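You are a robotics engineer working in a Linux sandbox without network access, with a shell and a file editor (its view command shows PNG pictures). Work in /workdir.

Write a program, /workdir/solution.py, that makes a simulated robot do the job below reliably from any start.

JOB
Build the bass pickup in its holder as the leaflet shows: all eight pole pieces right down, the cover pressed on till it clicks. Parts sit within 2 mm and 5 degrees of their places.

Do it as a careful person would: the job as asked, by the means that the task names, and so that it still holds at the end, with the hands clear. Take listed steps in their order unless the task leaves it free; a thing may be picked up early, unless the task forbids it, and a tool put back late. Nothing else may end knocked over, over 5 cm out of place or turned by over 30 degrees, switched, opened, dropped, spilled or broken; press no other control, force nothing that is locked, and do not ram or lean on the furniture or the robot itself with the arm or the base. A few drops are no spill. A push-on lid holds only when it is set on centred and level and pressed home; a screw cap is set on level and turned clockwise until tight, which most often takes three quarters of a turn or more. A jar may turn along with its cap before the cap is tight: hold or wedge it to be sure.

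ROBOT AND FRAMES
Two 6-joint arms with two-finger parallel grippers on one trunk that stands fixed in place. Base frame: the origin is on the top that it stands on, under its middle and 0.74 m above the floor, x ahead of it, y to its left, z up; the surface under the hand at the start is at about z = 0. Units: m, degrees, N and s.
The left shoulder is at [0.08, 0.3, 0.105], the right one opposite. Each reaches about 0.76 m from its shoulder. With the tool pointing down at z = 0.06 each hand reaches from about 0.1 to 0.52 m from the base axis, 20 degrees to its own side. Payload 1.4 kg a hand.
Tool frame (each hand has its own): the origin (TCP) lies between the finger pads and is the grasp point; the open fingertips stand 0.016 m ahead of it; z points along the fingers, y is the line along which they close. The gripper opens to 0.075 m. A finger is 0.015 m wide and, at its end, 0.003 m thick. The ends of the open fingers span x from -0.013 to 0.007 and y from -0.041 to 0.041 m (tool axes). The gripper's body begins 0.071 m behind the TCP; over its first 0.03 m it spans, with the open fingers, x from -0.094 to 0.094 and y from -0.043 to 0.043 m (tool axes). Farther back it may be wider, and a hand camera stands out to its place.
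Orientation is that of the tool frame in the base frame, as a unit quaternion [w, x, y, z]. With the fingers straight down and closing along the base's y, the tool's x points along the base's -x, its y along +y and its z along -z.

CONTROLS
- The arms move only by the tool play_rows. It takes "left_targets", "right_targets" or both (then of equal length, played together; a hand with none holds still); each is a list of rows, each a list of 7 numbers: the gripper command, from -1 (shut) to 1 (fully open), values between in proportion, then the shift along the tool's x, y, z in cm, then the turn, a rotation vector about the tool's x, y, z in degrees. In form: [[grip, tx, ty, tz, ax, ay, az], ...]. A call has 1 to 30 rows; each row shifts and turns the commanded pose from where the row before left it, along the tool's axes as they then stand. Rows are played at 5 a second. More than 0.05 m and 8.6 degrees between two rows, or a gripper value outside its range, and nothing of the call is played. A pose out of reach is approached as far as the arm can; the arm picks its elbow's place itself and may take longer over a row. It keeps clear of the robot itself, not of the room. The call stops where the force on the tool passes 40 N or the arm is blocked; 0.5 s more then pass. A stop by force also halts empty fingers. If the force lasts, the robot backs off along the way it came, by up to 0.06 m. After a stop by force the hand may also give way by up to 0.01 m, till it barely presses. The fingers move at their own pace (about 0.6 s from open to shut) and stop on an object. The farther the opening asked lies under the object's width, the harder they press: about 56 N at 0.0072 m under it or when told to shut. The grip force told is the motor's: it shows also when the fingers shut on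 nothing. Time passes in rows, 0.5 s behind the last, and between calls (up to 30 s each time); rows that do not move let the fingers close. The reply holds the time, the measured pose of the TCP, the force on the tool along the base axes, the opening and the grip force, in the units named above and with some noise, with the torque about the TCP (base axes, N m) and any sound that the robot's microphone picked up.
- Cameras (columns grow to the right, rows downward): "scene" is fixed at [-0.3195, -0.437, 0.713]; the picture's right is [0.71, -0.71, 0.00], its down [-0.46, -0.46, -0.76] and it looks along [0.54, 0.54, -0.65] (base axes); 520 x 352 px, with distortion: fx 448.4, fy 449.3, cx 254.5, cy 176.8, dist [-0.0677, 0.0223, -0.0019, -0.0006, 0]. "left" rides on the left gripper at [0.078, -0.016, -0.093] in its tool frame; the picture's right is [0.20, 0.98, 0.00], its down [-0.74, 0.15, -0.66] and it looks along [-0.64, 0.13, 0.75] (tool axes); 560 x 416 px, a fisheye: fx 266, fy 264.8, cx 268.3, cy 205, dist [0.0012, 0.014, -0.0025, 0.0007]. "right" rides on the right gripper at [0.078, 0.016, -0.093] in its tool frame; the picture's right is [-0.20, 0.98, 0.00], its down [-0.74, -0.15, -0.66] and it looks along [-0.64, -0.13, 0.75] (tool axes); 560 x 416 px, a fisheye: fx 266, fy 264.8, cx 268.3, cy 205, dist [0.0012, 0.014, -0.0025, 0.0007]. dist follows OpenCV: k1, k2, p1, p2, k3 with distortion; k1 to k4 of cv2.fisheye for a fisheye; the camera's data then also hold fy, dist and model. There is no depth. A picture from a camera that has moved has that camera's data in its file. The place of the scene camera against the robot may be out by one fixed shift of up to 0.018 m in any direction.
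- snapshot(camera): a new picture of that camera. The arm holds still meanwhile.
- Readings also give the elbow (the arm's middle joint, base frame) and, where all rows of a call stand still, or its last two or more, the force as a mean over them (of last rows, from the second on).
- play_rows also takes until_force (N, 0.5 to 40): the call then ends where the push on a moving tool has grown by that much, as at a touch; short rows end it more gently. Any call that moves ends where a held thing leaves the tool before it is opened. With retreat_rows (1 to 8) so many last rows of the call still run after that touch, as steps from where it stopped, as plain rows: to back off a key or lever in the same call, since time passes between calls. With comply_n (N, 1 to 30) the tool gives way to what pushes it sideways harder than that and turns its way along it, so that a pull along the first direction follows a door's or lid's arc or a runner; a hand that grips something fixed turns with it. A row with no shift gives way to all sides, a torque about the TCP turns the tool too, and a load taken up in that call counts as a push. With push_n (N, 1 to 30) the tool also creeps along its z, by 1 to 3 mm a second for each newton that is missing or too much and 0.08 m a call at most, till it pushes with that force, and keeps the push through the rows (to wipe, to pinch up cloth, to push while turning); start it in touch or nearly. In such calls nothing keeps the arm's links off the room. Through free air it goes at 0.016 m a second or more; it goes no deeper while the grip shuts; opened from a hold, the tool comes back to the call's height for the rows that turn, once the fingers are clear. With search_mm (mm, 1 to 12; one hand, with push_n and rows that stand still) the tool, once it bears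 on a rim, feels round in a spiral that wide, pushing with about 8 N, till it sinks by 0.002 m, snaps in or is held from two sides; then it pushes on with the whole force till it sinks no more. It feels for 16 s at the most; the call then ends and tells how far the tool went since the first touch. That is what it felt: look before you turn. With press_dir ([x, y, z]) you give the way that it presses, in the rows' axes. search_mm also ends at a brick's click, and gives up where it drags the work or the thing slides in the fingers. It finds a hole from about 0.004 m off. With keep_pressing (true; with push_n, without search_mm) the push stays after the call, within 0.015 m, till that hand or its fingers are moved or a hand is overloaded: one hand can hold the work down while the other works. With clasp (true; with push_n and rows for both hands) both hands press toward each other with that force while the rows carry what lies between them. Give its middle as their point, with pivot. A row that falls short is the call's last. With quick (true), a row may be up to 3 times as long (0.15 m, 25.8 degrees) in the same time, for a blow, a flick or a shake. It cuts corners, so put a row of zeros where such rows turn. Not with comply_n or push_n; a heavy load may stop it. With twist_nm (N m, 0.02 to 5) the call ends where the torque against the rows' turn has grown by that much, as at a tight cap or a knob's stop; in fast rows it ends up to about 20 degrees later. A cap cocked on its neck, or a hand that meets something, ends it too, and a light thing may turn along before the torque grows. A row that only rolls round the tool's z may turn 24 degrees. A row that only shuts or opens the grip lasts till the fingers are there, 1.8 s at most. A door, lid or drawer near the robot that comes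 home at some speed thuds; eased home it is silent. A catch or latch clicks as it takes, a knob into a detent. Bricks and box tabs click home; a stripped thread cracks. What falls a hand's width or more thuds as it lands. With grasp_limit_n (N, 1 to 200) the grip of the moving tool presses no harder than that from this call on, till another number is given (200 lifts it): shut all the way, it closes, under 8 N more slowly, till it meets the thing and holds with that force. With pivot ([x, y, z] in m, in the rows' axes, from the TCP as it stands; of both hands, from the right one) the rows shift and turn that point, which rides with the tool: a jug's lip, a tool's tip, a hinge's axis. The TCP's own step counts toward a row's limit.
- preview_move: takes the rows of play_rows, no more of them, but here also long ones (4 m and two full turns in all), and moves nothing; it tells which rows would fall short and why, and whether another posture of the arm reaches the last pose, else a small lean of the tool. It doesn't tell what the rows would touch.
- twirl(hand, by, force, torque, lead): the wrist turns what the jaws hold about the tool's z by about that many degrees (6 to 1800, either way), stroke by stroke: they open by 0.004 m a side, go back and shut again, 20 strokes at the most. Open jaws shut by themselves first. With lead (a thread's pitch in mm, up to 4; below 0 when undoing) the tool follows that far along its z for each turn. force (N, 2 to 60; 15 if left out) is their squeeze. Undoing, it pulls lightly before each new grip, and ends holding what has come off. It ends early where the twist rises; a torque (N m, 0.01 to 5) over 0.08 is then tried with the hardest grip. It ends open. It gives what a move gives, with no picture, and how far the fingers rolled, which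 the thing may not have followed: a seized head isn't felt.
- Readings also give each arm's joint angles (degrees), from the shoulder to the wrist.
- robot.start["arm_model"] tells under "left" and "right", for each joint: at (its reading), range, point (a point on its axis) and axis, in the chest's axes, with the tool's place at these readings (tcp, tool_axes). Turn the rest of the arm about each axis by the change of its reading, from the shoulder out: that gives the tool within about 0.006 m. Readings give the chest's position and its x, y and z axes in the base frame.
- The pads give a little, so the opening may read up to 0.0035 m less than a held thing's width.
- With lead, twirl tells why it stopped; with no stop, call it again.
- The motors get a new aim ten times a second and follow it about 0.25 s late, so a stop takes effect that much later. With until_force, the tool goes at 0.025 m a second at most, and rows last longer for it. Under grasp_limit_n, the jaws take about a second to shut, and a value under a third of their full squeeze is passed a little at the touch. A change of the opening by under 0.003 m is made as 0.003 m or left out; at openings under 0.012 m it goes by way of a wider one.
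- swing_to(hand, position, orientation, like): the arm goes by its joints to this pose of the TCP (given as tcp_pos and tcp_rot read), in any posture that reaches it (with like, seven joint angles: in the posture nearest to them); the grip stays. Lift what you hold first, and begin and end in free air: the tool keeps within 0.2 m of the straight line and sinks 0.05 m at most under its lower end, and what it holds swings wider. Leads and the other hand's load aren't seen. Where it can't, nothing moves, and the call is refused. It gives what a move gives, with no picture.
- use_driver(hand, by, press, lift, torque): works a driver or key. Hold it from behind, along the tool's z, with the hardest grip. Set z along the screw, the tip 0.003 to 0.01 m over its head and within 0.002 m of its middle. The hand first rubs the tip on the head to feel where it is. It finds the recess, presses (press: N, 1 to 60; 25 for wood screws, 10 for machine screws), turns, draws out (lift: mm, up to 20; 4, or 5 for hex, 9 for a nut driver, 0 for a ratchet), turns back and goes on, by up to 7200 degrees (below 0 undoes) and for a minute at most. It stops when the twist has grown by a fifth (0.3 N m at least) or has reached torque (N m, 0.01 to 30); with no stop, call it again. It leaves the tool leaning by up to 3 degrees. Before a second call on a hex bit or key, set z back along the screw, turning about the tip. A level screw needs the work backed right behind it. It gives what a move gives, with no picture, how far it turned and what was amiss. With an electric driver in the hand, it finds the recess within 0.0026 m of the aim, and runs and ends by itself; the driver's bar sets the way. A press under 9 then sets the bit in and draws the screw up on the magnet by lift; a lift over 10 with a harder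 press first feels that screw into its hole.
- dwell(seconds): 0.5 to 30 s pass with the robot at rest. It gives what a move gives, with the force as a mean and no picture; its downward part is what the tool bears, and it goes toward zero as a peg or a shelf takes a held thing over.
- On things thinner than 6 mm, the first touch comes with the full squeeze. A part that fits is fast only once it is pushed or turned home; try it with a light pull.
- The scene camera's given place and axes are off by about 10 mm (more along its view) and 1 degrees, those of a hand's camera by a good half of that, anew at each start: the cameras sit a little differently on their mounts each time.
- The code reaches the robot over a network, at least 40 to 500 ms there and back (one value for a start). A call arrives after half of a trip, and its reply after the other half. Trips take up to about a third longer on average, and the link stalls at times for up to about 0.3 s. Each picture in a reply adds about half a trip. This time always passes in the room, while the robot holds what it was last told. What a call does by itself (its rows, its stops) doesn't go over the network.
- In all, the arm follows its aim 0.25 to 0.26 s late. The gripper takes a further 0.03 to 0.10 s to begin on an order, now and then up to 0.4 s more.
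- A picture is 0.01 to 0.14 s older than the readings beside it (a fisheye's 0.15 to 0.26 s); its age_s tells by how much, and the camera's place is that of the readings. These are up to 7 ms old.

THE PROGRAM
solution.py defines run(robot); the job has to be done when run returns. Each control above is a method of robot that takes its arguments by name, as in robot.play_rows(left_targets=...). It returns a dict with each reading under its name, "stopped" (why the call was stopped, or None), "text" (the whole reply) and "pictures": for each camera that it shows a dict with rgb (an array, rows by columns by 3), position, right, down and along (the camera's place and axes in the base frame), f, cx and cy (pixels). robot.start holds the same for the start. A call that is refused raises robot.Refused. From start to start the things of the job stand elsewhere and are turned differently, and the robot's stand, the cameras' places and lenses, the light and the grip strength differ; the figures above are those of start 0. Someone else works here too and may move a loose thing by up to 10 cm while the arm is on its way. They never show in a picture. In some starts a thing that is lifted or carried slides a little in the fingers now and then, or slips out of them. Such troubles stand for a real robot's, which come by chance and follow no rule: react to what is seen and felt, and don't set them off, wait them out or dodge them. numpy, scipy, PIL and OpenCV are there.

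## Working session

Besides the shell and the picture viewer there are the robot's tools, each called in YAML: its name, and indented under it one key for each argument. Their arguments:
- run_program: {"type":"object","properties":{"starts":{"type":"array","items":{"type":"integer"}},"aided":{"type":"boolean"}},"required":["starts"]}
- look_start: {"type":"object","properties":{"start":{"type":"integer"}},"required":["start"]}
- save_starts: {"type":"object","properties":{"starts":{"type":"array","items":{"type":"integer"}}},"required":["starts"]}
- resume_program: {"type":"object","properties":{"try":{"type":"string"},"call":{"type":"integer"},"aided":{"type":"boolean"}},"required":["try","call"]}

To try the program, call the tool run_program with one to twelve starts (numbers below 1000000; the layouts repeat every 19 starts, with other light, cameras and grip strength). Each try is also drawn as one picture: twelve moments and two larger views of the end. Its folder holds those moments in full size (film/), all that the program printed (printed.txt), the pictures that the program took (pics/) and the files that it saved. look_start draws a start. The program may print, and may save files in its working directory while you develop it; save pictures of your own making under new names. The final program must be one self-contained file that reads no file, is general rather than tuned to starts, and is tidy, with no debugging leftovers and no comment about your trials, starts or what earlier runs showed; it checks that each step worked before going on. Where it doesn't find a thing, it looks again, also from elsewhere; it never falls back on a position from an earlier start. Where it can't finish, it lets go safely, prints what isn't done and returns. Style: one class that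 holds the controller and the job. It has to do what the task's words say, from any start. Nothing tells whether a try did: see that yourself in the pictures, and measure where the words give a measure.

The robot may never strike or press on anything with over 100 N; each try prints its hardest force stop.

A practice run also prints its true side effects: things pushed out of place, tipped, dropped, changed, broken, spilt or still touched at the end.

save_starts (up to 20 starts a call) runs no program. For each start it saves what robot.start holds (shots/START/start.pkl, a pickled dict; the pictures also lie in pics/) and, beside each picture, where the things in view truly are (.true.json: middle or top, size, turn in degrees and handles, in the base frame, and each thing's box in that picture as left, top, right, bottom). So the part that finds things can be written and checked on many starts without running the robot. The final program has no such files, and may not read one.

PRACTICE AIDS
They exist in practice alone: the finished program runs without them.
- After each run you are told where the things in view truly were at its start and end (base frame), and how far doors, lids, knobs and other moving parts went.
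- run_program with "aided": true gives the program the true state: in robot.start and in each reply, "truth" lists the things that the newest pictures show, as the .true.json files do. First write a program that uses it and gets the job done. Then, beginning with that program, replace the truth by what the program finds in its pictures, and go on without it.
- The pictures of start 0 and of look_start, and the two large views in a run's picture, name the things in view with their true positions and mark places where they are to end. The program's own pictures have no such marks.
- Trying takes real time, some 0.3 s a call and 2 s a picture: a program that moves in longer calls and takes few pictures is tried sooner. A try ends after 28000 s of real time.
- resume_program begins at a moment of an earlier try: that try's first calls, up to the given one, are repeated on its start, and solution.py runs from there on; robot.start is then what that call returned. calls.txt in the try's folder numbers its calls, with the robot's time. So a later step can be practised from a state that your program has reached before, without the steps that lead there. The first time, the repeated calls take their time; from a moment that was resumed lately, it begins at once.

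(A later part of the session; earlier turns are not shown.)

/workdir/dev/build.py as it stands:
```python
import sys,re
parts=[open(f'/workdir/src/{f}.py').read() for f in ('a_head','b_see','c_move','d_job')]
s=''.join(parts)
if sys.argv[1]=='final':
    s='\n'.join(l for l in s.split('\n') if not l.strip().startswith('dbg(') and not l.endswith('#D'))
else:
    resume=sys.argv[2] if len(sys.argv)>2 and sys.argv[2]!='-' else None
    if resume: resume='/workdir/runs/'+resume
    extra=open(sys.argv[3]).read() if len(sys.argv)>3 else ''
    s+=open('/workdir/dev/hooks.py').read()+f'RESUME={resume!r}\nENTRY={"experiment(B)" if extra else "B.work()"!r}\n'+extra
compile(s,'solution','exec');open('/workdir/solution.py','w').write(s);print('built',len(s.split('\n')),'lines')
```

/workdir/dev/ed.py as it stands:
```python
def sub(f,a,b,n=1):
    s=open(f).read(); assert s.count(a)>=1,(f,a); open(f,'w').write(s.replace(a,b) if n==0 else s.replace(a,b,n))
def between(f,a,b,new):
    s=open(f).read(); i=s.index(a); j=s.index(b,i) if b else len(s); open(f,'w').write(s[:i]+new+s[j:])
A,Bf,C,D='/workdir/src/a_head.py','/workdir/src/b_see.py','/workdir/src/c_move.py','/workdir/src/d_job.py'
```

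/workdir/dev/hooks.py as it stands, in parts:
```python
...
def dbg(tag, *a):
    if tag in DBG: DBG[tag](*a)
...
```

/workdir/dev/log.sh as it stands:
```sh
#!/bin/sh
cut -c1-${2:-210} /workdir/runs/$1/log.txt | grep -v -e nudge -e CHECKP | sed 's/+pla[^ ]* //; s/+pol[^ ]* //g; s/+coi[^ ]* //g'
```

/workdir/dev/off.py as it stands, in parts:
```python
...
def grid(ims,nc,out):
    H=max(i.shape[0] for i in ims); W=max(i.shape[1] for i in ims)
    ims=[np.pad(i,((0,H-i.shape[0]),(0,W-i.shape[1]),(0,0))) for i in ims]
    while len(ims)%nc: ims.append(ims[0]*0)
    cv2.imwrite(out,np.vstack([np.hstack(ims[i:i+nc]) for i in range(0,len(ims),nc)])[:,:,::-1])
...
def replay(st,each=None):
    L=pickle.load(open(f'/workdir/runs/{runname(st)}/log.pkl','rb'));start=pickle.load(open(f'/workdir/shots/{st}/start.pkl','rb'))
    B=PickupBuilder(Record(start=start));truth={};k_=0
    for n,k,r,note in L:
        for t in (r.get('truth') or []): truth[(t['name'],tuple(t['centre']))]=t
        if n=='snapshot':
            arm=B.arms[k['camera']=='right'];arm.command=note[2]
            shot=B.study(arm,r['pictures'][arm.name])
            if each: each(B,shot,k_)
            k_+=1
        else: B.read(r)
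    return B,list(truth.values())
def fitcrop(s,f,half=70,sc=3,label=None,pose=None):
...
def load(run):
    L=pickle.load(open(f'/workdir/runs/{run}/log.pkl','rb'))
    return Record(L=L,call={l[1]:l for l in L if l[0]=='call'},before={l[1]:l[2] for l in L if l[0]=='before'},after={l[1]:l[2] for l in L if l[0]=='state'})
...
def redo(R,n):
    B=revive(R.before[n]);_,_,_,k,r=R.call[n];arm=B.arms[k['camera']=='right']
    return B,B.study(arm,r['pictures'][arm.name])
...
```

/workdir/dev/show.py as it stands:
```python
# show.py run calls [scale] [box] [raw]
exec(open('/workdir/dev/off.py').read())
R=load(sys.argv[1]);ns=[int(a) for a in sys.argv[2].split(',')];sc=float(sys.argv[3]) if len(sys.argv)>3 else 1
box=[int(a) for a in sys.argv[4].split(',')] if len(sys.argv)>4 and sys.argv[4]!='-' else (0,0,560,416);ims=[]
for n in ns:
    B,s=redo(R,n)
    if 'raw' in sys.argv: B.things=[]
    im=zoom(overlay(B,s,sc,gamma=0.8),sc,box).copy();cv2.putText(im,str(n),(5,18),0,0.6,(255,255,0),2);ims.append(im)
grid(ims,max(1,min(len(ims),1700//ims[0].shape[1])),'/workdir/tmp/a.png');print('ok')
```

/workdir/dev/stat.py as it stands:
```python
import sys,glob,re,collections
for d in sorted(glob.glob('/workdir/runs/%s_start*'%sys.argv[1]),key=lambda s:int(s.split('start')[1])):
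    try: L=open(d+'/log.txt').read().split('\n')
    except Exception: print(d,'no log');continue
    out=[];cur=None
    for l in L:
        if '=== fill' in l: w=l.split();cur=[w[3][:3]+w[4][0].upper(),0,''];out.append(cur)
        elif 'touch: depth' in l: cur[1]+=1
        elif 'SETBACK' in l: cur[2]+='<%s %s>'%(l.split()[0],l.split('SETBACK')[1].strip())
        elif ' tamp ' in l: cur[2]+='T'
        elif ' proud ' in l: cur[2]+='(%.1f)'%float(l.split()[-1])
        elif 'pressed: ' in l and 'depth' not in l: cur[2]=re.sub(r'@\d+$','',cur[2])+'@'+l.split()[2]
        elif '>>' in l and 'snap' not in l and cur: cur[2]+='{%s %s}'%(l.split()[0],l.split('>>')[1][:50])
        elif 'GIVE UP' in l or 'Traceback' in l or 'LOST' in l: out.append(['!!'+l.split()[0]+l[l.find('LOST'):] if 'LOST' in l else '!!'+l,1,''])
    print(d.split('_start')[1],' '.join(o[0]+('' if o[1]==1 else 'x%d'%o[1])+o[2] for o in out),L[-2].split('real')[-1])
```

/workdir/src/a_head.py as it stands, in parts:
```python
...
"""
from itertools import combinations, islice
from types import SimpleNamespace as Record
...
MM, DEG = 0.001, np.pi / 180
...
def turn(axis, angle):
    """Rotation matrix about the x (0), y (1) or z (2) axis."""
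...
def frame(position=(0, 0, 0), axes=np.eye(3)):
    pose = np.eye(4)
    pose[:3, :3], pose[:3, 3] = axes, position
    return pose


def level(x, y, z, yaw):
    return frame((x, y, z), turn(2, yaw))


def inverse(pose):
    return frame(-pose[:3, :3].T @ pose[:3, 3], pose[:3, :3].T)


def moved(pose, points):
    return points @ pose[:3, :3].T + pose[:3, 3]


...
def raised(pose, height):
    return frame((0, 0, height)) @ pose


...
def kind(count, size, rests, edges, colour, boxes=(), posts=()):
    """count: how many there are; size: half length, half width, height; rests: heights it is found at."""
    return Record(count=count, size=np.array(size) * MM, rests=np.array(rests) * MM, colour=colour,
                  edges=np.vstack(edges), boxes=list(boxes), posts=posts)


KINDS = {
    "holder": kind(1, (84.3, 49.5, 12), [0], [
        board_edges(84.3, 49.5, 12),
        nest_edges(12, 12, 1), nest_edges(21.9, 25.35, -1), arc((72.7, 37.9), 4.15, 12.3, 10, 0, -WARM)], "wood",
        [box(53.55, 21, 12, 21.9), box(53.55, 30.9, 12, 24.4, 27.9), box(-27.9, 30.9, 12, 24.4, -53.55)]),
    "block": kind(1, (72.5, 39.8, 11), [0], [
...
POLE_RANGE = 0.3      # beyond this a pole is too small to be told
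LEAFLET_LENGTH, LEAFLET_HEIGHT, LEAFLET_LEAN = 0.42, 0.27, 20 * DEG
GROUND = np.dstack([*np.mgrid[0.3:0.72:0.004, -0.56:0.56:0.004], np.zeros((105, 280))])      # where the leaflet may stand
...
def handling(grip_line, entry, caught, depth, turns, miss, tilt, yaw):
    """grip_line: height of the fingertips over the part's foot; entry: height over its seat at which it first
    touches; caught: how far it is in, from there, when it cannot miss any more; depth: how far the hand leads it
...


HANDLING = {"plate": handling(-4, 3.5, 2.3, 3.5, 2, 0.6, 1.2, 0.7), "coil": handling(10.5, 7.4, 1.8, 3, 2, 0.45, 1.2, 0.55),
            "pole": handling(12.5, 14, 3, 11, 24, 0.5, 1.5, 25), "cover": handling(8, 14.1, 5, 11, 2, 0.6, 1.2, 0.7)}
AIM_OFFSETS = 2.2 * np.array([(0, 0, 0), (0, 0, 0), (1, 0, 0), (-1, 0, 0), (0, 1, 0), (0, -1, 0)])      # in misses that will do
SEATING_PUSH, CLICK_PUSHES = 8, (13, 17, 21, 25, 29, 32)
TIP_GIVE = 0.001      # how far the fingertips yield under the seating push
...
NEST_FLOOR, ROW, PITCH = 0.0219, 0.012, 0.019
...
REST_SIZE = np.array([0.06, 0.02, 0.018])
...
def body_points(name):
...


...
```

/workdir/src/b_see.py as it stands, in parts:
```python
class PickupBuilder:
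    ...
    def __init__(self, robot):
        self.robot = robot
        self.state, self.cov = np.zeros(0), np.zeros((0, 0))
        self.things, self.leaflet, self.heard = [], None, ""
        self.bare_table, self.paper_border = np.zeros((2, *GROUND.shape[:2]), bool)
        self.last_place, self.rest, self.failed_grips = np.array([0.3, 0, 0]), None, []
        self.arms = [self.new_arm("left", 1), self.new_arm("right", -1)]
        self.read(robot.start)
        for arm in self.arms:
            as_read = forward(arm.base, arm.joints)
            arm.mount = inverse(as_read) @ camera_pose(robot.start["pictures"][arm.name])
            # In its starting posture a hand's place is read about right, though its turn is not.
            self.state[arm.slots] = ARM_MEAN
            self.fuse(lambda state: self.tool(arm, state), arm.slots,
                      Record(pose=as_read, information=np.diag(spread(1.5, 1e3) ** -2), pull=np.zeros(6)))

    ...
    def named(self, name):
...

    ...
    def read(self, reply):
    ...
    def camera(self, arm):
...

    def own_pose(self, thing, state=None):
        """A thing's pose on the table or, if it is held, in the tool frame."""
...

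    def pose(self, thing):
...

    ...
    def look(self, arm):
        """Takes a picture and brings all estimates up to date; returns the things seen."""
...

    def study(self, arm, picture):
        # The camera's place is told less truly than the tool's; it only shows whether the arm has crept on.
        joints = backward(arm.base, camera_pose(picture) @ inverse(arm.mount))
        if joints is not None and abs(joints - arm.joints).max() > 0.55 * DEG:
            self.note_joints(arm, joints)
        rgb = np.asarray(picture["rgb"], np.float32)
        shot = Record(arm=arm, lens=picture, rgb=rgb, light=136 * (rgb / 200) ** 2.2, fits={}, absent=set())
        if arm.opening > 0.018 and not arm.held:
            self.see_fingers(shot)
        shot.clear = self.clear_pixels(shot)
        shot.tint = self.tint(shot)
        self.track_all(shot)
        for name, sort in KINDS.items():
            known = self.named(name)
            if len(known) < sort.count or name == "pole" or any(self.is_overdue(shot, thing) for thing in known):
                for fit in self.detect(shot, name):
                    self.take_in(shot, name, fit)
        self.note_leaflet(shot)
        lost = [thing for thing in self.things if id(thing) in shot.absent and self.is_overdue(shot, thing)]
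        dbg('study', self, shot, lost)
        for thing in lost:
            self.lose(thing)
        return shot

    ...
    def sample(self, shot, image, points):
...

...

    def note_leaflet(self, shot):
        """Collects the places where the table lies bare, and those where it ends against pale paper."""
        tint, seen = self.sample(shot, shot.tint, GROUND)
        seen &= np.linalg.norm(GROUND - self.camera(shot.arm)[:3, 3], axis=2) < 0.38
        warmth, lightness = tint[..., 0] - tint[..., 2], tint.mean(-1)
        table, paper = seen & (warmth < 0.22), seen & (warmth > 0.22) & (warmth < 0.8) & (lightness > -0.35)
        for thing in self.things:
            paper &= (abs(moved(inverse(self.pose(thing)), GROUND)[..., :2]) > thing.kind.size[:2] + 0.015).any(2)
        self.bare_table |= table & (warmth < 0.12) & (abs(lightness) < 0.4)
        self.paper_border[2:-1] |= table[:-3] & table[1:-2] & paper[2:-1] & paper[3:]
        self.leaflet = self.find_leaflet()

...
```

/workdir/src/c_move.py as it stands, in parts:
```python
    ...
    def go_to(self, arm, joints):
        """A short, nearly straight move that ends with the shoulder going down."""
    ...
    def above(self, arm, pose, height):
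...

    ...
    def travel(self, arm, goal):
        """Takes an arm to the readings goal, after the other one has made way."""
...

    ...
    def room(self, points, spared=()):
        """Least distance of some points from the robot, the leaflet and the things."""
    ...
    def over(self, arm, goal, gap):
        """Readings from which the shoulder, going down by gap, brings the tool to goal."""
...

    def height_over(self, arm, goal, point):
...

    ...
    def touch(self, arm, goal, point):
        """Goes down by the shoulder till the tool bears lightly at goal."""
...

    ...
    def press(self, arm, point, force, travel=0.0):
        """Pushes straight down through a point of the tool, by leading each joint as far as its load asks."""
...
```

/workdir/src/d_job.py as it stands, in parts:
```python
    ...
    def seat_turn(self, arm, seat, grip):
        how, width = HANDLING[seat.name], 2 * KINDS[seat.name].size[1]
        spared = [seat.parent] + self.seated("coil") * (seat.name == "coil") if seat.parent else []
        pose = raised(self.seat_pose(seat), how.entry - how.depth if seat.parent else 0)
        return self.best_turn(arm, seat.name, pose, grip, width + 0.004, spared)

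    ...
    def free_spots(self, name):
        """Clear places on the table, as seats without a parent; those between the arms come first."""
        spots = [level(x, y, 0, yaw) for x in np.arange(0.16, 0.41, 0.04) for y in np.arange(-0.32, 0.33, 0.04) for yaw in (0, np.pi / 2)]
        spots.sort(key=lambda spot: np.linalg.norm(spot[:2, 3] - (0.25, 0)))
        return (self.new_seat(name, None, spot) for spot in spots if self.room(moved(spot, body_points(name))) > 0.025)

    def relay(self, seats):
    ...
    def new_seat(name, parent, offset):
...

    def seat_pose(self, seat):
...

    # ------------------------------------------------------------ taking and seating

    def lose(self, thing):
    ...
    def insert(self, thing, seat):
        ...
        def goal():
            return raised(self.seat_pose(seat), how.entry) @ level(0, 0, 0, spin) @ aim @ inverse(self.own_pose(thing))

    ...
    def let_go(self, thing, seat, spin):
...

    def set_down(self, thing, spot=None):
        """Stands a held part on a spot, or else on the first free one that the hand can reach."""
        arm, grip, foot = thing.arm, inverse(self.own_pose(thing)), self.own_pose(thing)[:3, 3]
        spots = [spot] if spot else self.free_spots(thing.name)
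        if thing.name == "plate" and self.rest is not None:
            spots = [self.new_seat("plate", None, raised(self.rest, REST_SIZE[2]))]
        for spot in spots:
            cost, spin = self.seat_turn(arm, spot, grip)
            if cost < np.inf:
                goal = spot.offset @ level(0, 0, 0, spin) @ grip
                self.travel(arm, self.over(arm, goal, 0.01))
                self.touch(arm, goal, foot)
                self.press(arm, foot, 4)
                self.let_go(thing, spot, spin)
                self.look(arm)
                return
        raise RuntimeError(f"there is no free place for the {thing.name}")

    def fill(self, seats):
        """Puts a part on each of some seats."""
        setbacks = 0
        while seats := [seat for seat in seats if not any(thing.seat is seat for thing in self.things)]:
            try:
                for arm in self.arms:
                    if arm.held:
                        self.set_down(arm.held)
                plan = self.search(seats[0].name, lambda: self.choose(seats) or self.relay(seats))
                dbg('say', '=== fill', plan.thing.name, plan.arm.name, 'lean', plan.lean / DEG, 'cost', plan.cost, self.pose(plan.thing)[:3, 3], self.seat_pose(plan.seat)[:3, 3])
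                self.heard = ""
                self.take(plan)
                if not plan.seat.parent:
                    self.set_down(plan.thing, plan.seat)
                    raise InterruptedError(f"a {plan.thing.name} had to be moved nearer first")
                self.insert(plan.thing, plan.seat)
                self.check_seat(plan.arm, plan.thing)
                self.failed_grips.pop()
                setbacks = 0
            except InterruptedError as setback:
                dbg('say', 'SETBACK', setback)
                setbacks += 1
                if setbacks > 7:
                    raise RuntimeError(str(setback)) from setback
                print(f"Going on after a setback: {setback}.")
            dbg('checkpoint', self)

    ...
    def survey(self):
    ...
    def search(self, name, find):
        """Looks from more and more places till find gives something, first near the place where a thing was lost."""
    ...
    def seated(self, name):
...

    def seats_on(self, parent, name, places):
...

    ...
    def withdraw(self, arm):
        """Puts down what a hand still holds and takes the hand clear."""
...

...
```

```bash
cd /workdir && cp -r src tmp/src_022 && cat > tmp/e1.py <<'E'
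exec(open('/workdir/dev/ed.py').read())
sub(A,'"coil": handling(10.5, 7.4, 1.8, 3, 2, 0.45, 1.2, 0.55)','"coil": handling(7.5, 7.4, 1.8, 3, 2, 0.45, 1.2, 0.55)')
sub(A,'SEATING_PUSH, CLICK_PUSHES','COIL_ROLL = 12 * DEG      # no finger fits between the coils, so the second one is led in leaning away from the first\nSEATING_PUSH, CLICK_PUSHES')
sub(D,'''        pose = raised(self.seat_pose(seat), how.entry - how.depth if seat.parent else 0)
''','''        pose = raised(self.mouth(seat), -how.depth) if seat.parent else seat.offset
''')
sub(D,'''    # ------------------------------------------------------------ taking and seating
''','''    def mouth(self, seat):
        """The pose in which a part begins to go into its seat."""
        roll = -np.sign(seat.offset[1, 3]) * COIL_ROLL if seat.name == "coil" and self.seated("coil") else 0
        return raised(self.seat_pose(seat), HANDLING[seat.name].entry) @ frame(axes=turn(0, roll))

    # ------------------------------------------------------------ taking and seating
''')
sub(D,'return raised(self.seat_pose(seat), how.entry) @ level(0, 0, 0, spin) @ aim','return self.mouth(seat) @ level(0, 0, 0, spin) @ aim')
sub(D,'''        return (self.new_seat(name, None, spot) for spot in spots if self.room(moved(spot, body_points(name))) > 0.025)
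''','''        return (self.new_seat(name, None, spot) for spot in spots if self.is_free(name, spot))

    def is_free(self, name, spot):
        return self.room(moved(spot, body_points(name))) > 0.025
''')
between(D,'    def set_down(self','    def fill(self','''    def set_down(self, thing, *spots):
        """Stands a held part on the first spot that the hand can reach and that proves to be free."""
        arm = thing.arm
        if thing.name == "plate" and self.rest is not None:
            spots = [self.new_seat("plate", None, raised(self.rest, REST_SIZE[2]))]
        for spot in chain(spots, self.free_spots(thing.name)):
            grip, foot = inverse(self.own_pose(thing)), self.own_pose(thing)[:3, 3]
            cost, spin = self.seat_turn(arm, spot, grip)
            if cost == np.inf:
                continue
            goal = spot.offset @ level(0, 0, 0, spin) @ grip
            self.travel(arm, self.above(arm, goal, 0.06))
            self.look(arm)
            if goal[2, 3] > 0.01 or self.is_free(thing.name, spot.offset):
                self.go_to(arm, self.over(arm, goal, 0.01))
                self.touch(arm, goal, foot)
                self.press(arm, foot, 4)
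                dbg('say', 'set down: height', self.height_over(arm, goal, foot) * 1000)
                if self.height_over(arm, goal, foot) < 0.003:
                    self.let_go(thing, spot, spin)
                    self.look(arm)
                    return
        raise RuntimeError(f"there is no free place for the {thing.name}")

''')
sub(D,'if goal[2, 3] > 0.01 or','if spot.offset[2, 3] > 0 or')
sub(A,'from itertools import combinations, islice','from itertools import chain, combinations, islice')
E
python3 tmp/e1.py && cat > tmp/x2.py <<'E'

def experiment(B):
    B.survey()
    holder = B.search("holder", lambda: B.named("holder"))[0]
    B.fill(B.seats_on(holder, "plate", [(0, 0, NEST_FLOOR)]))
    plate = B.seated("plate")[0]
    B.fill(B.seats_on(plate, "coil", [(0, y, plate.kind.size[2]) for y in (-ROW, ROW)]))
    for arm in B.arms: B.withdraw(arm)
E
python3 dev/build.py dev - tmp/x2.py
```

```text
built 1762 lines
```

run_program:
  starts: [24,36,37,45,4,5]
  aided: true

```text
start 24: the program ran to its end; ended at 272 s after 112 calls; force stops 0; side effects: none; picture: runs/023_start24/film.png
truly, at the start (base frame, m): pickup baseplate middle [0.299, 0.353, 0.023], turned -93.0 degrees; pickup coil middle [0.152, 0.275, 0.007], turned -107.0 degrees; pickup coil middle [0.422, 0.183, 0.007], turned -92.0 degrees; pole piece middle [0.133, -0.005, 0.011], turned 99.0 degrees; pole piece middle [0.271, -0.063, 0.015], turned -99.0 degrees; pole piece middle [0.181, -0.05, 0.011], turned 6.0 degrees; pole piece middle [0.115, -0.176, 0.011], turned 150.0 degrees; pole piece middle [0.32, -0.035, 0.015], turned -99.0 degrees; pole piece middle [0.315, -0.07, 0.015], turned -99.0 degrees; pole piece middle [0.309, -0.106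, 0.015], turned -99.0 degrees; pole piece middle [0.303, -0.141, 0.015], turned -99.0 degrees; pickup cover middle [0.441, -0.077, 0.009], turned -85.0 degrees; plate rest middle [0.299, 0.353, 0.009], turned -93.0 degrees; pole block middle [0.29, -0.084, 0.006], turned -99.0 degrees; leaflet middle [0.602, 0.016, 0.133], turned -92.0 degrees
truly, at the end (base frame, m): pickup baseplate middle [0.312, 0.125, 0.027], turned 90.0 degrees; pickup coil middle [0.325, 0.125, 0.032], turned 90.0 degrees; pickup coil middle [0.3, 0.125, 0.032], turned -90.0 degrees; pole piece middle [0.111, -0.003, 0.005], turned 105.0 degrees; pole piece middle [0.271, -0.063, 0.015], turned -99.0 degrees; pole piece middle [0.181, -0.05, 0.011], turned 6.0 degrees; pole piece middle [0.115, -0.176, 0.011], turned 150.0 degrees; pole piece middle [0.32, -0.035, 0.015], turned -99.0 degrees; pole piece middle [0.315, -0.07, 0.015], turned -99.0 degrees; pole piece middle [0.309, -0.106, 0.015], turned -99.0 degrees; pole piece middle [0.303, -0.141, 0.015], turned -99.0 degrees; pickup cover middle [0.441, -0.077, 0.009], turned -85.0 degrees; plate rest middle [0.299, 0.353, 0.009], turned -93.0 degrees; pole block middle [0.29, -0.084, 0.006], turned -99.0 degrees
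Going on after a setback: a coil had to be moved nearer first.

start 36: the program ran to its end; ended at 232 s after 98 calls; force stops 0; side effects: none; picture: runs/023_start36/film.png
truly, at the start (base frame, m): pickup baseplate middle [0.319, 0.36, 0.023], turned -124.0 degrees; pickup coil middle [0.411, 0.143, 0.007], turned -28.0 degrees; pickup coil middle [0.447, 0.209, 0.007], turned -6.0 degrees; pole piece middle [0.147, 0.02, 0.011], turned -32.0 degrees; pole piece middle [0.152, -0.077, 0.011], turned 79.0 degrees; pole piece middle [0.122, -0.045, 0.011], turned 74.0 degrees; pole piece middle [0.107, -0.156, 0.011], turned 174.0 degrees; pole piece middle [0.291, -0.035, 0.015], turned -85.0 degrees; pole piece middle [0.377, -0.082, 0.011], turned -171.0 degrees; pole piece middle [0.42, -0.122, 0.011], turned 153.0 degrees; pole piece middle [0.179, -0.127, 0.011], turned -168.0 degrees; pickup cover middle [0.444, 0.0, 0.009], turned -62.0 degrees; plate rest middle [0.319, 0.36, 0.009], turned -124.0 degrees; leaflet middle [0.618, 0.158, 0.133], turned -88.0 degrees; pole block middle [0.273, -0.091, 0.006], turned -85.0 degrees
truly, at the end (base frame, m): pickup baseplate middle [0.312, 0.125, 0.027], turned 90.0 degrees; pickup coil middle [0.3, 0.126, 0.032], turned -90.0 degrees; pickup coil middle [0.325, 0.125, 0.032], turned -90.0 degrees; pole piece middle [0.147, 0.02, 0.011], turned -32.0 degrees; pole piece middle [0.152, -0.077, 0.011], turned 79.0 degrees; pole piece middle [0.122, -0.045, 0.011], turned 74.0 degrees; pole piece middle [0.107, -0.156, 0.011], turned 174.0 degrees; pole piece middle [0.377, -0.082, 0.011], turned -171.0 degrees; pole piece middle [0.42, -0.122, 0.011], turned 153.0 degrees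; pole piece middle [0.179, -0.127, 0.011], turned -168.0 degrees; pickup cover middle [0.444, 0.0, 0.009], turned -62.0 degrees; plate rest middle [0.319, 0.36, 0.009], turned -124.0 degrees; pole block middle [0.273, -0.091, 0.006], turned -85.0 degrees

start 37: the program ran to its end; ended at 192 s after 88 calls; force stops 0; side effects: none; picture: runs/023_start37/film.png
truly, at the start (base frame, m): pickup baseplate middle [0.166, 0.064, 0.023], turned -110.0 degrees; pickup coil middle [0.425, -0.012, 0.007], turned 169.0 degrees; pickup coil middle [0.391, 0.101, 0.007], turned 73.0 degrees; pole piece middle [0.153, -0.171, 0.011], turned 7.0 degrees; pole piece middle [0.177, -0.243, 0.011], turned -168.0 degrees; pole piece middle [0.115, -0.216, 0.011], turned -27.0 degrees; pole piece middle [0.205, -0.393, 0.011], turned -25.0 degrees; pole piece middle [0.319, -0.226, 0.015], turned -90.0 degrees; pole piece middle [0.319, -0.262, 0.015], turned -90.0 degrees; pole piece middle [0.319, -0.298, 0.015], turned -90.0 degrees; pole piece middle [0.417, -0.362, 0.011], turned 16.0 degrees; pickup cover middle [0.428, -0.256, 0.009], turned -12.0 degrees; pole block middle [0.297, -0.28, 0.006], turned -90.0 degrees; leaflet middle [0.599, -0.14, 0.133], turned -89.0 degrees; plate rest middle [0.166, 0.064, 0.009], turned -110.0 degrees
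truly, at the end (base frame, m): pickup baseplate middle [0.312, -0.075, 0.027], turned -90.0 degrees; pickup coil middle [0.3, -0.076, 0.032], turned -90.0 degrees; pickup coil middle [0.325, -0.075, 0.032], turned 90.0 degrees; pole piece middle [0.153, -0.171, 0.011], turned 7.0 degrees; pole piece middle [0.177, -0.243, 0.011], turned -168.0 degrees; pole piece middle [0.115, -0.216, 0.011], turned -27.0 degrees; pole piece middle [0.205, -0.393, 0.011], turned -25.0 degrees; pole piece middle [0.319, -0.226, 0.015], turned -90.0 degrees; pole piece middle [0.319, -0.262, 0.015], turned -90.0 degrees; pole piece middle [0.319, -0.298, 0.015], turned -90.0 degrees; pole piece middle [0.417, -0.362, 0.011], turned 16.0 degrees; pickup cover middle [0.428, -0.256, 0.009], turned -12.0 degrees; pole block middle [0.297, -0.28, 0.006], turned -90.0 degrees; plate rest middle [0.166, 0.064, 0.009], turned -110.0 degrees; leaflet middle [0.599, -0.14, 0.133], turned -89.0 degrees

start 45: the program ran to its end; ended at 187 s after 88 calls; force stops 0; side effects: none; picture: runs/023_start45/film.png
truly, at the start (base frame, m): pickup baseplate middle [0.265, 0.252, 0.023], turned -103.0 degrees; pickup coil middle [0.196, 0.029, 0.007], turned 106.0 degrees; pickup coil middle [0.396, 0.247, 0.007], turned 62.0 degrees; pole piece middle [0.196, -0.076, 0.011], turned -117.0 degrees; pole piece middle [0.114, -0.03, 0.011], turned -5.0 degrees; pole piece middle [0.115, -0.125, 0.011], turned -146.0 degrees; pole piece middle [0.229, -0.1, 0.011], turned 85.0 degrees; pole piece middle [0.319, -0.126, 0.015], turned -90.0 degrees; pole piece middle [0.357, -0.101, 0.011], turned 5.0 degrees; pole piece middle [0.319, -0.198, 0.015], turned -90.0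 degrees; pole piece middle [0.386, -0.307, 0.011], turned -80.0 degrees; pickup cover middle [0.409, -0.133, 0.009], turned -97.0 degrees; plate rest middle [0.265, 0.252, 0.009], turned -103.0 degrees; pole block middle [0.297, -0.18, 0.006], turned -90.0 degrees; leaflet middle [0.603, 0.069, 0.133], turned -83.0 degrees
truly, at the end (base frame, m): pickup baseplate middle [0.312, 0.025, 0.027], turned -90.0 degrees; pickup coil middle [0.325, 0.025, 0.032], turned 90.0 degrees; pickup coil middle [0.3, 0.025, 0.032], turned -90.0 degrees; pole piece middle [0.196, -0.076, 0.011], turned -117.0 degrees; pole piece middle [0.114, -0.03, 0.011], turned -5.0 degrees; pole piece middle [0.115, -0.125, 0.011], turned -146.0 degrees; pole piece middle [0.229, -0.1, 0.011], turned 85.0 degrees; pole piece middle [0.319, -0.126, 0.015], turned -90.0 degrees; pole piece middle [0.357, -0.101, 0.011], turned 5.0 degrees; pole piece middle [0.319, -0.198, 0.015], turned -90.0 degrees; pole piece middle [0.386, -0.307, 0.011], turned -80.0 degrees; pickup cover middle [0.409, -0.133, 0.009], turned -97.0 degrees; plate rest middle [0.265, 0.252, 0.009], turned -103.0 degrees; pole block middle [0.297, -0.18, 0.006], turned -90.0 degrees
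Going on after a setback: the coil is gone.

start 4: the program ran to its end; ended at 163 s after 76 calls; force stops 0; side effects: none; picture: runs/023_start4/film.png
truly, at the start (base frame, m): pickup baseplate middle [0.222, 0.286, 0.023], turned -77.0 degrees; pickup coil middle [0.237, 0.459, 0.007], turned -146.0 degrees; pickup coil middle [0.427, 0.184, 0.007], turned -26.0 degrees; pole piece middle [0.233, 0.01, 0.011], turned 36.0 degrees; pole piece middle [0.33, 0.013, 0.011], turned 47.0 degrees; pole piece middle [0.271, -0.114, 0.015], turned -104.0 degrees; pole piece middle [0.129, -0.147, 0.011], turned -74.0 degrees; pole piece middle [0.33, -0.055, 0.015], turned -104.0 degrees; pole piece middle [0.322, -0.09, 0.015], turned -104.0 degrees; pole piece middle [0.313, -0.125, 0.015], turned -104.0 degrees; pole piece middle [0.305, -0.16, 0.015], turned -104.0 degrees; pickup cover middle [0.409, -0.041, 0.009], turned -81.0 degrees; leaflet middle [0.602, 0.234, 0.133], turned -91.0 degrees; plate rest middle [0.222, 0.286, 0.009], turned -77.0 degrees; pole block middle [0.296, -0.102, 0.006], turned -104.0 degrees
truly, at the end (base frame, m): pickup baseplate middle [0.312, 0.125, 0.027], turned -90.0 degrees; pickup coil middle [0.3, 0.124, 0.032], turned 90.0 degrees; pickup coil middle [0.324, 0.124, 0.032], turned -90.0 degrees; pole piece middle [0.233, 0.01, 0.011], turned 36.0 degrees; pole piece middle [0.33, 0.013, 0.011], turned 47.0 degrees; pole piece middle [0.271, -0.114, 0.015], turned -104.0 degrees; pole piece middle [0.129, -0.147, 0.011], turned -74.0 degrees; pole piece middle [0.33, -0.055, 0.015], turned -104.0 degrees; pole piece middle [0.322, -0.09, 0.015], turned -104.0 degrees; pole piece middle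 [0.313, -0.125, 0.015], turned -104.0 degrees; pole piece middle [0.305, -0.16, 0.015], turned -104.0 degrees; pickup cover middle [0.409, -0.041, 0.009], turned -81.0 degrees; plate rest middle [0.222, 0.286, 0.009], turned -77.0 degrees; pole block middle [0.296, -0.102, 0.006], turned -104.0 degrees; leaflet middle [0.602, 0.234, 0.133], turned -91.0 degrees

start 5: the program ran to its end; ended at 269 s after 108 calls; force stops 0; side effects: none; picture: runs/023_start5/film.png
truly, at the start (base frame, m): pickup baseplate middle [0.299, 0.353, 0.023], turned -93.0 degrees; pickup coil middle [0.152, 0.275, 0.007], turned -107.0 degrees; pickup coil middle [0.422, 0.183, 0.007], turned -92.0 degrees; pole piece middle [0.181, -0.05, 0.011], turned 6.0 degrees; pole piece middle [0.115, -0.176, 0.011], turned 150.0 degrees; pole piece middle [0.32, -0.035, 0.015], turned -99.0 degrees; pole piece middle [0.315, -0.07, 0.015], turned -99.0 degrees; pole piece middle [0.309, -0.106, 0.015], turned -99.0 degrees; pole piece middle [0.303, -0.141, 0.015], turned -99.0 degrees; pickup cover middle [0.441, -0.077, 0.009], turned -85.0 degrees; plate rest middle [0.299, 0.353, 0.009], turned -93.0 degrees; pole block middle [0.29, -0.084, 0.006], turned -99.0 degrees; leaflet middle [0.602, 0.016, 0.133], turned -92.0 degrees
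truly, at the end (base frame, m): pickup baseplate middle [0.312, 0.125, 0.027], turned 90.0 degrees; pickup coil middle [0.325, 0.125, 0.032], turned 90.0 degrees; pickup coil middle [0.3, 0.125, 0.032], turned -90.0 degrees; pole piece middle [0.133, -0.005, 0.011], turned 99.0 degrees; pole piece middle [0.181, -0.05, 0.011], turned 6.0 degrees; pole piece middle [0.115, -0.176, 0.011], turned 150.0 degrees; pole piece middle [0.32, -0.035, 0.015], turned -99.0 degrees; pole piece middle [0.315, -0.07, 0.015], turned -99.0 degrees; pole piece middle [0.303, -0.141, 0.015], turned -99.0 degrees; pickup cover middle [0.441, -0.077, 0.009], turned -85.0 degrees; plate rest middle [0.299, 0.353, 0.009], turned -93.0 degrees; pole block middle [0.29, -0.084, 0.006], turned -99.0 degrees
Going on after a setback: a coil had to be moved nearer first.
```

```bash
cd /workdir && python3 dev/stat.py 023; for s in 24 36 37 45 4 5; do echo $s; grep -e "=== fill coil" -e "pressed: depth" -e "slide allowed" -e " seated " -e "set down" -e "in hand" runs/023_start$s/log.txt | sed -n '/fill coil/,$p' | cut -c1-110 | grep -v "=== fill"; done; dev/log.sh 023_start24 200 | sed 's/\[T-E[^]]*\][^]]*\]//g' | awk '$1>=68 && $1<=92' | grep look
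```

```text
4 plaL coiL coiL  198.403 cpu 8.936 pics 20
5 plaL coiL coiLx0<85 a coil had to be moved nearer first> coiL  312.786 cpu 10.302 pics 23
24 plaL coiL coiLx0<91 a coil had to be moved nearer first> coiL  325.153 cpu 10.844 pics 25
36 plaL coiL coiL  255.077 cpu 9.968 pics 20
37 plaR coiR coiL  219.479 cpu 9.109 pics 20
45 plaL coiLx0<39 the coil is gone> !!39LOST ['coil'] coiL coiL  219.372 cpu 11.476 pics 22
24
 50 in hand [-0.42 -0.27 -1.23 -0.11 -0.13  0.59] opening 0.022
 59 pressed: depth [ 0.43 -0.08  7.22] force [ 0.9 -0.8  8.6]
 63 seated True [-0.2  -0.13  0.23]
 71 in hand [ 1.92 -1.43 -0.36 -0.49 -1.05  0.25] opening 0.022
 77 set down: height 5.173
 82 set down: height 4.047
 84 slide allowed coil 15.048 [-0.18 -0.04  0.67  0.11  0.6   0.04]
 87 set down: height -0.902
 96 in hand [-0.39  0.92 -0.26 -0.05  0.04  0.22] opening 0.022
106 pressed: depth [-0.71  0.68  5.19] force [-1.4  1.4  8.9]
110 seated True [0.26 0.09 0.19]
36
 54 in hand [-0.03  1.61 -0.33 -0.06  0.44  0.36] opening 0.022
 66 pressed: depth [ 1.31 -0.17  6.81] force [-2.2  3.1  8.6]
 70 seated True [-0.15  0.3   0.05]
 78 in hand [ 0.28 -0.4   0.17 -0.44 -0.12  0.14] opening 0.022
 92 pressed: depth [-0.48  0.46  5.06] force [-1.1 -0.6  9.3]
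 96 seated True [0.46 0.22 0.47]
37
 47 in hand [ 1.21 -0.72 -0.12  0.11 -0.1  -0.24] opening 0.021
 55 pressed: depth [0.27 1.62 7.5 ] force [ 0.9  1.9 10.6]
 59 seated True [ 0.04 -0.6   0.22]
 70 in hand [ 0.08 -0.09 -0.22  0.09 -0.03 -0.94] opening 0.021
 83 pressed: depth [ 1.48 -0.72  6.9 ] force [-2.2  2.2  7.3]
 87 seated True [0.7  0.18 0.19]
45
 48 in hand [ 0.59 -0.49 -0.11  0.01  0.02 -0.01] opening 0.022
 62 pressed: depth [ 0.87 -0.77  8.12] force [-0.7  1.2  9. ]
 66 seated True [-0.23  0.21  0.13]
 73 in hand [ 0.49 -0.37  0.48  0.03 -0.13  0.05] opening 0.022
 83 pressed: depth [-0.53 -0.02  5.93] force [-1.   2.1  8.8]
 87 seated True [0.28 0.05 0.44]
4
 40 in hand [ 0.35  0.4   0.07  0.26 -0.11  0.13] opening 0.022
 49 pressed: depth [0.79 0.7  7.04] force [ 2.8 -0.9  9.8]
 53 seated True [-0.03  0.14  0.19]
 58 in hand [-0.62  0.38 -0.9   0.06  0.24  0.12] opening 0.021
 70 pressed: depth [-0.15  0.41  5.35] force [-1.4  0.5  8.6]
 74 seated True [0.23 0.01 0.32]
5
 47 in hand [ 0.93  0.14  0.19  0.18 -0.33  0.31] opening 0.022
 61 pressed: depth [0.72 1.03 7.31] force [-1.9  1.   6.2]
 65 seated True [-0.15 -0.19  0.25]
 74 in hand [ 0.8  -0.98 -0.47 -0.46 -0.72 -0.07] opening 0.022
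 81 set down: height -0.233
 93 in hand [ 0.34 -0.42 -0.23 -0.24  0.09  0.11] opening 0.022
102 pressed: depth [-1.11  0.32  5.32] force [-2.6 -0.2  7.9]
106 seated True [0.55 0.21 0.15]
 74    look left *coi:0.98/6   
 79    look left *coi:0.98/9  
 84    look left *coi:0.85/15  
 91    look left 
```

```bash
cd /workdir && python3 dev/show.py 023_start24 74,79,91 1.0 -
```

```text
ok
```

View /workdir/tmp/a.png

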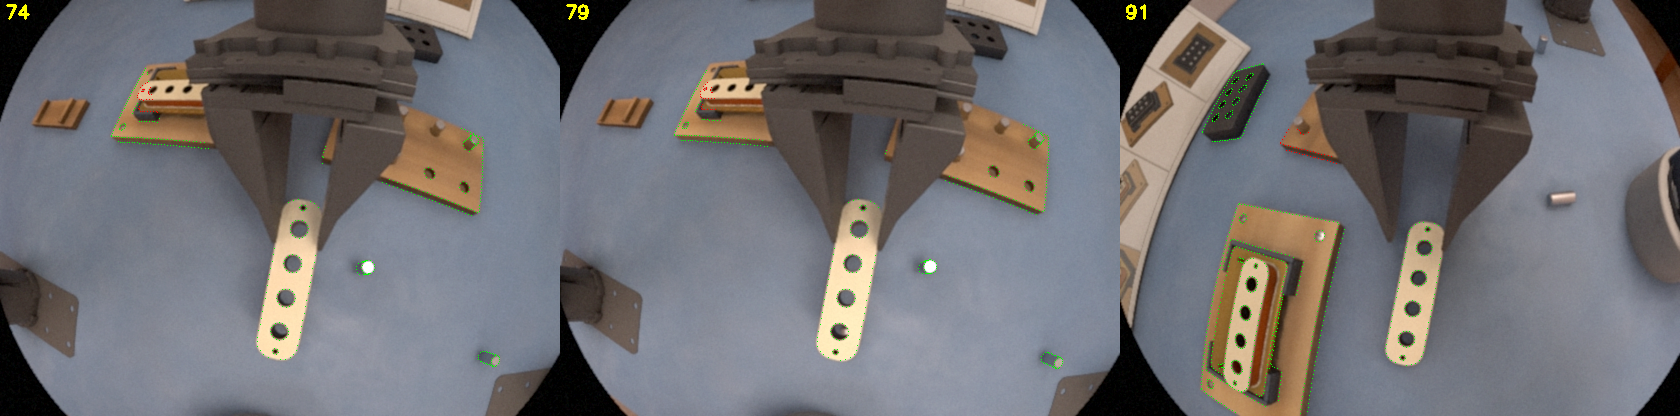

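```bash
cd /workdir && cat > tmp/e2.py <<'E'
exec(open('/workdir/dev/ed.py').read())
sub(A,'LEAFLET_LENGTH, LEAFLET_HEIGHT','MIDDLE = np.dstack([*np.mgrid[0.08:0.48:0.005, -0.4:0.4:0.005], np.zeros((80, 160))])      # where a part may be set down\nLEAFLET_LENGTH, LEAFLET_HEIGHT')
sub(Bf,'''        self.last_place, self.rest''','''        self.searched = np.zeros(MIDDLE.shape[:2], bool)
        self.last_place, self.rest''')
sub(Bf,'''        self.note_leaflet(shot)
''','''        self.note_leaflet(shot)
        if not arm.held:
            self.note_searched(shot)
''')
sub(Bf,'''    def note_leaflet(self, shot):''','''    def note_searched(self, shot):
        """Collects the places where even a pole would have been seen."""
        seen = np.linalg.norm(MIDDLE - self.camera(shot.arm)[:3, 3], axis=2) < POLE_RANGE
        for height in (0, KINDS["pole"].size[2]):
            seen &= self.sample(shot, shot.clear, MIDDLE + (0, 0, height))[1]
        self.searched |= cv2.erode(seen.astype(np.uint8), np.ones((3, 3))) > 0

    def note_leaflet(self, shot):''')
sub(D,'''        return self.room(moved(spot, body_points(name))) > 0.025
''','''        covered = (abs(moved(inverse(spot), MIDDLE)[..., :2]) < KINDS[name].size[:2] + 0.015).all(2)
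        return self.searched[covered].all() and self.room(moved(spot, body_points(name))) > 0.025
''')
between(D,'    def set_down(self','    def fill(self','''    def set_down(self, thing, *spots):
        """Stands a held part on the first of some spots, or else of the free ones, that the hand can reach."""
        arm, grip, foot = thing.arm, inverse(self.own_pose(thing)), self.own_pose(thing)[:3, 3]
        if thing.name == "plate" and self.rest is not None:
            spots = [self.new_seat("plate", None, raised(self.rest, REST_SIZE[2]))]
        for spot in chain(spots, self.free_spots(thing.name)):
            cost, spin = self.seat_turn(arm, spot, grip)
            if cost < np.inf:
                goal = spot.offset @ level(0, 0, 0, spin) @ grip
                self.travel(arm, self.over(arm, goal, 0.01))
                self.touch(arm, goal, foot)
                self.press(arm, foot, 4)
                dbg('say', 'set down: height', self.height_over(arm, goal, foot) * 1000)
                self.let_go(thing, spot, spin)
                self.look(arm)
                return
        raise RuntimeError(f"there is no free place for the {thing.name}")

''')
E
python3 tmp/e2.py && sed -i "s/    return B\$/    if not hasattr(B,'searched'): B.searched=np.zeros(MIDDLE.shape[:2],bool)\n    return B/" dev/off.py && grep -n searched dev/off.py && cat > tmp/m2.py <<'E'
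exec(open('/workdir/dev/off.py').read())
ims=[]
for run in ['023_start24','023_start5','023_start37','022_start38']:
    R=load(run);S=np.zeros(MIDDLE.shape[:2],bool)
    for n in sorted(R.before)[:8]:
        B,s=redo(R,n);S|=B.searched
    B.searched=S;im=np.dstack([S*200]*3).astype(np.uint8)
    for t in B.things:
        for p in moved(B.pose(t),body_points(t.name)):
            i,j=int((p[0]-.08)/.005),int((p[1]+.4)/.005)
            if 0<=i<80 and 0<=j<160: im[i,j]=(255,0,0)
    print(run,{k:len(list(B.free_spots(k))) for k in ('pole','coil','cover')})
    ims.append(cv2.resize(im[::-1,::-1],None,fx=3,fy=3,interpolation=0))
grid(ims,2,'/workdir/tmp/a.png')
E
python3 tmp/m2.py
```

```text
54:    if not hasattr(B,'searched'): B.searched=np.zeros(MIDDLE.shape[:2],bool)
023_start24 {'pole': 104, 'coil': 41, 'cover': 21}
023_start5 {'pole': 100, 'coil': 41, 'cover': 25}
023_start37 {'pole': 102, 'coil': 56, 'cover': 39}
022_start38 {'pole': 64, 'coil': 20, 'cover': 12}
```

View /workdir/tmp/a.png

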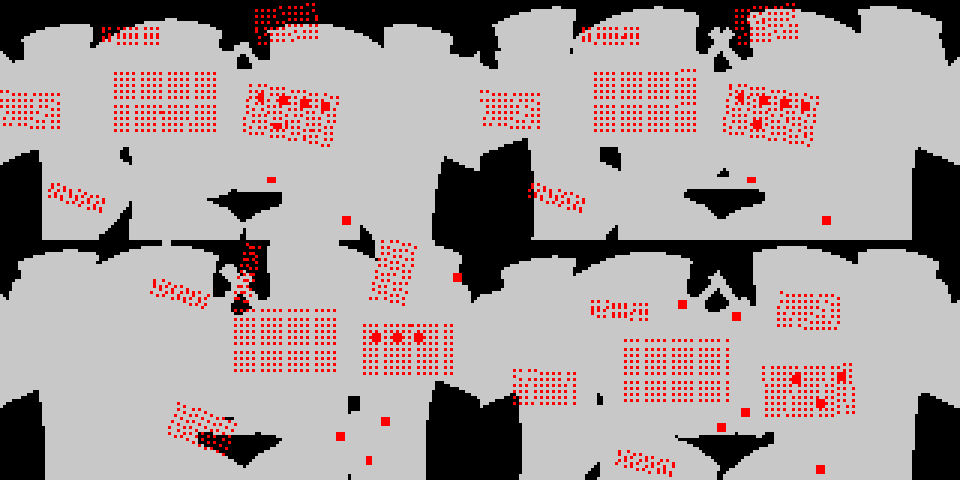

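```bash
cd /workdir && python3 dev/build.py dev
```

```text
built 1760 lines
```

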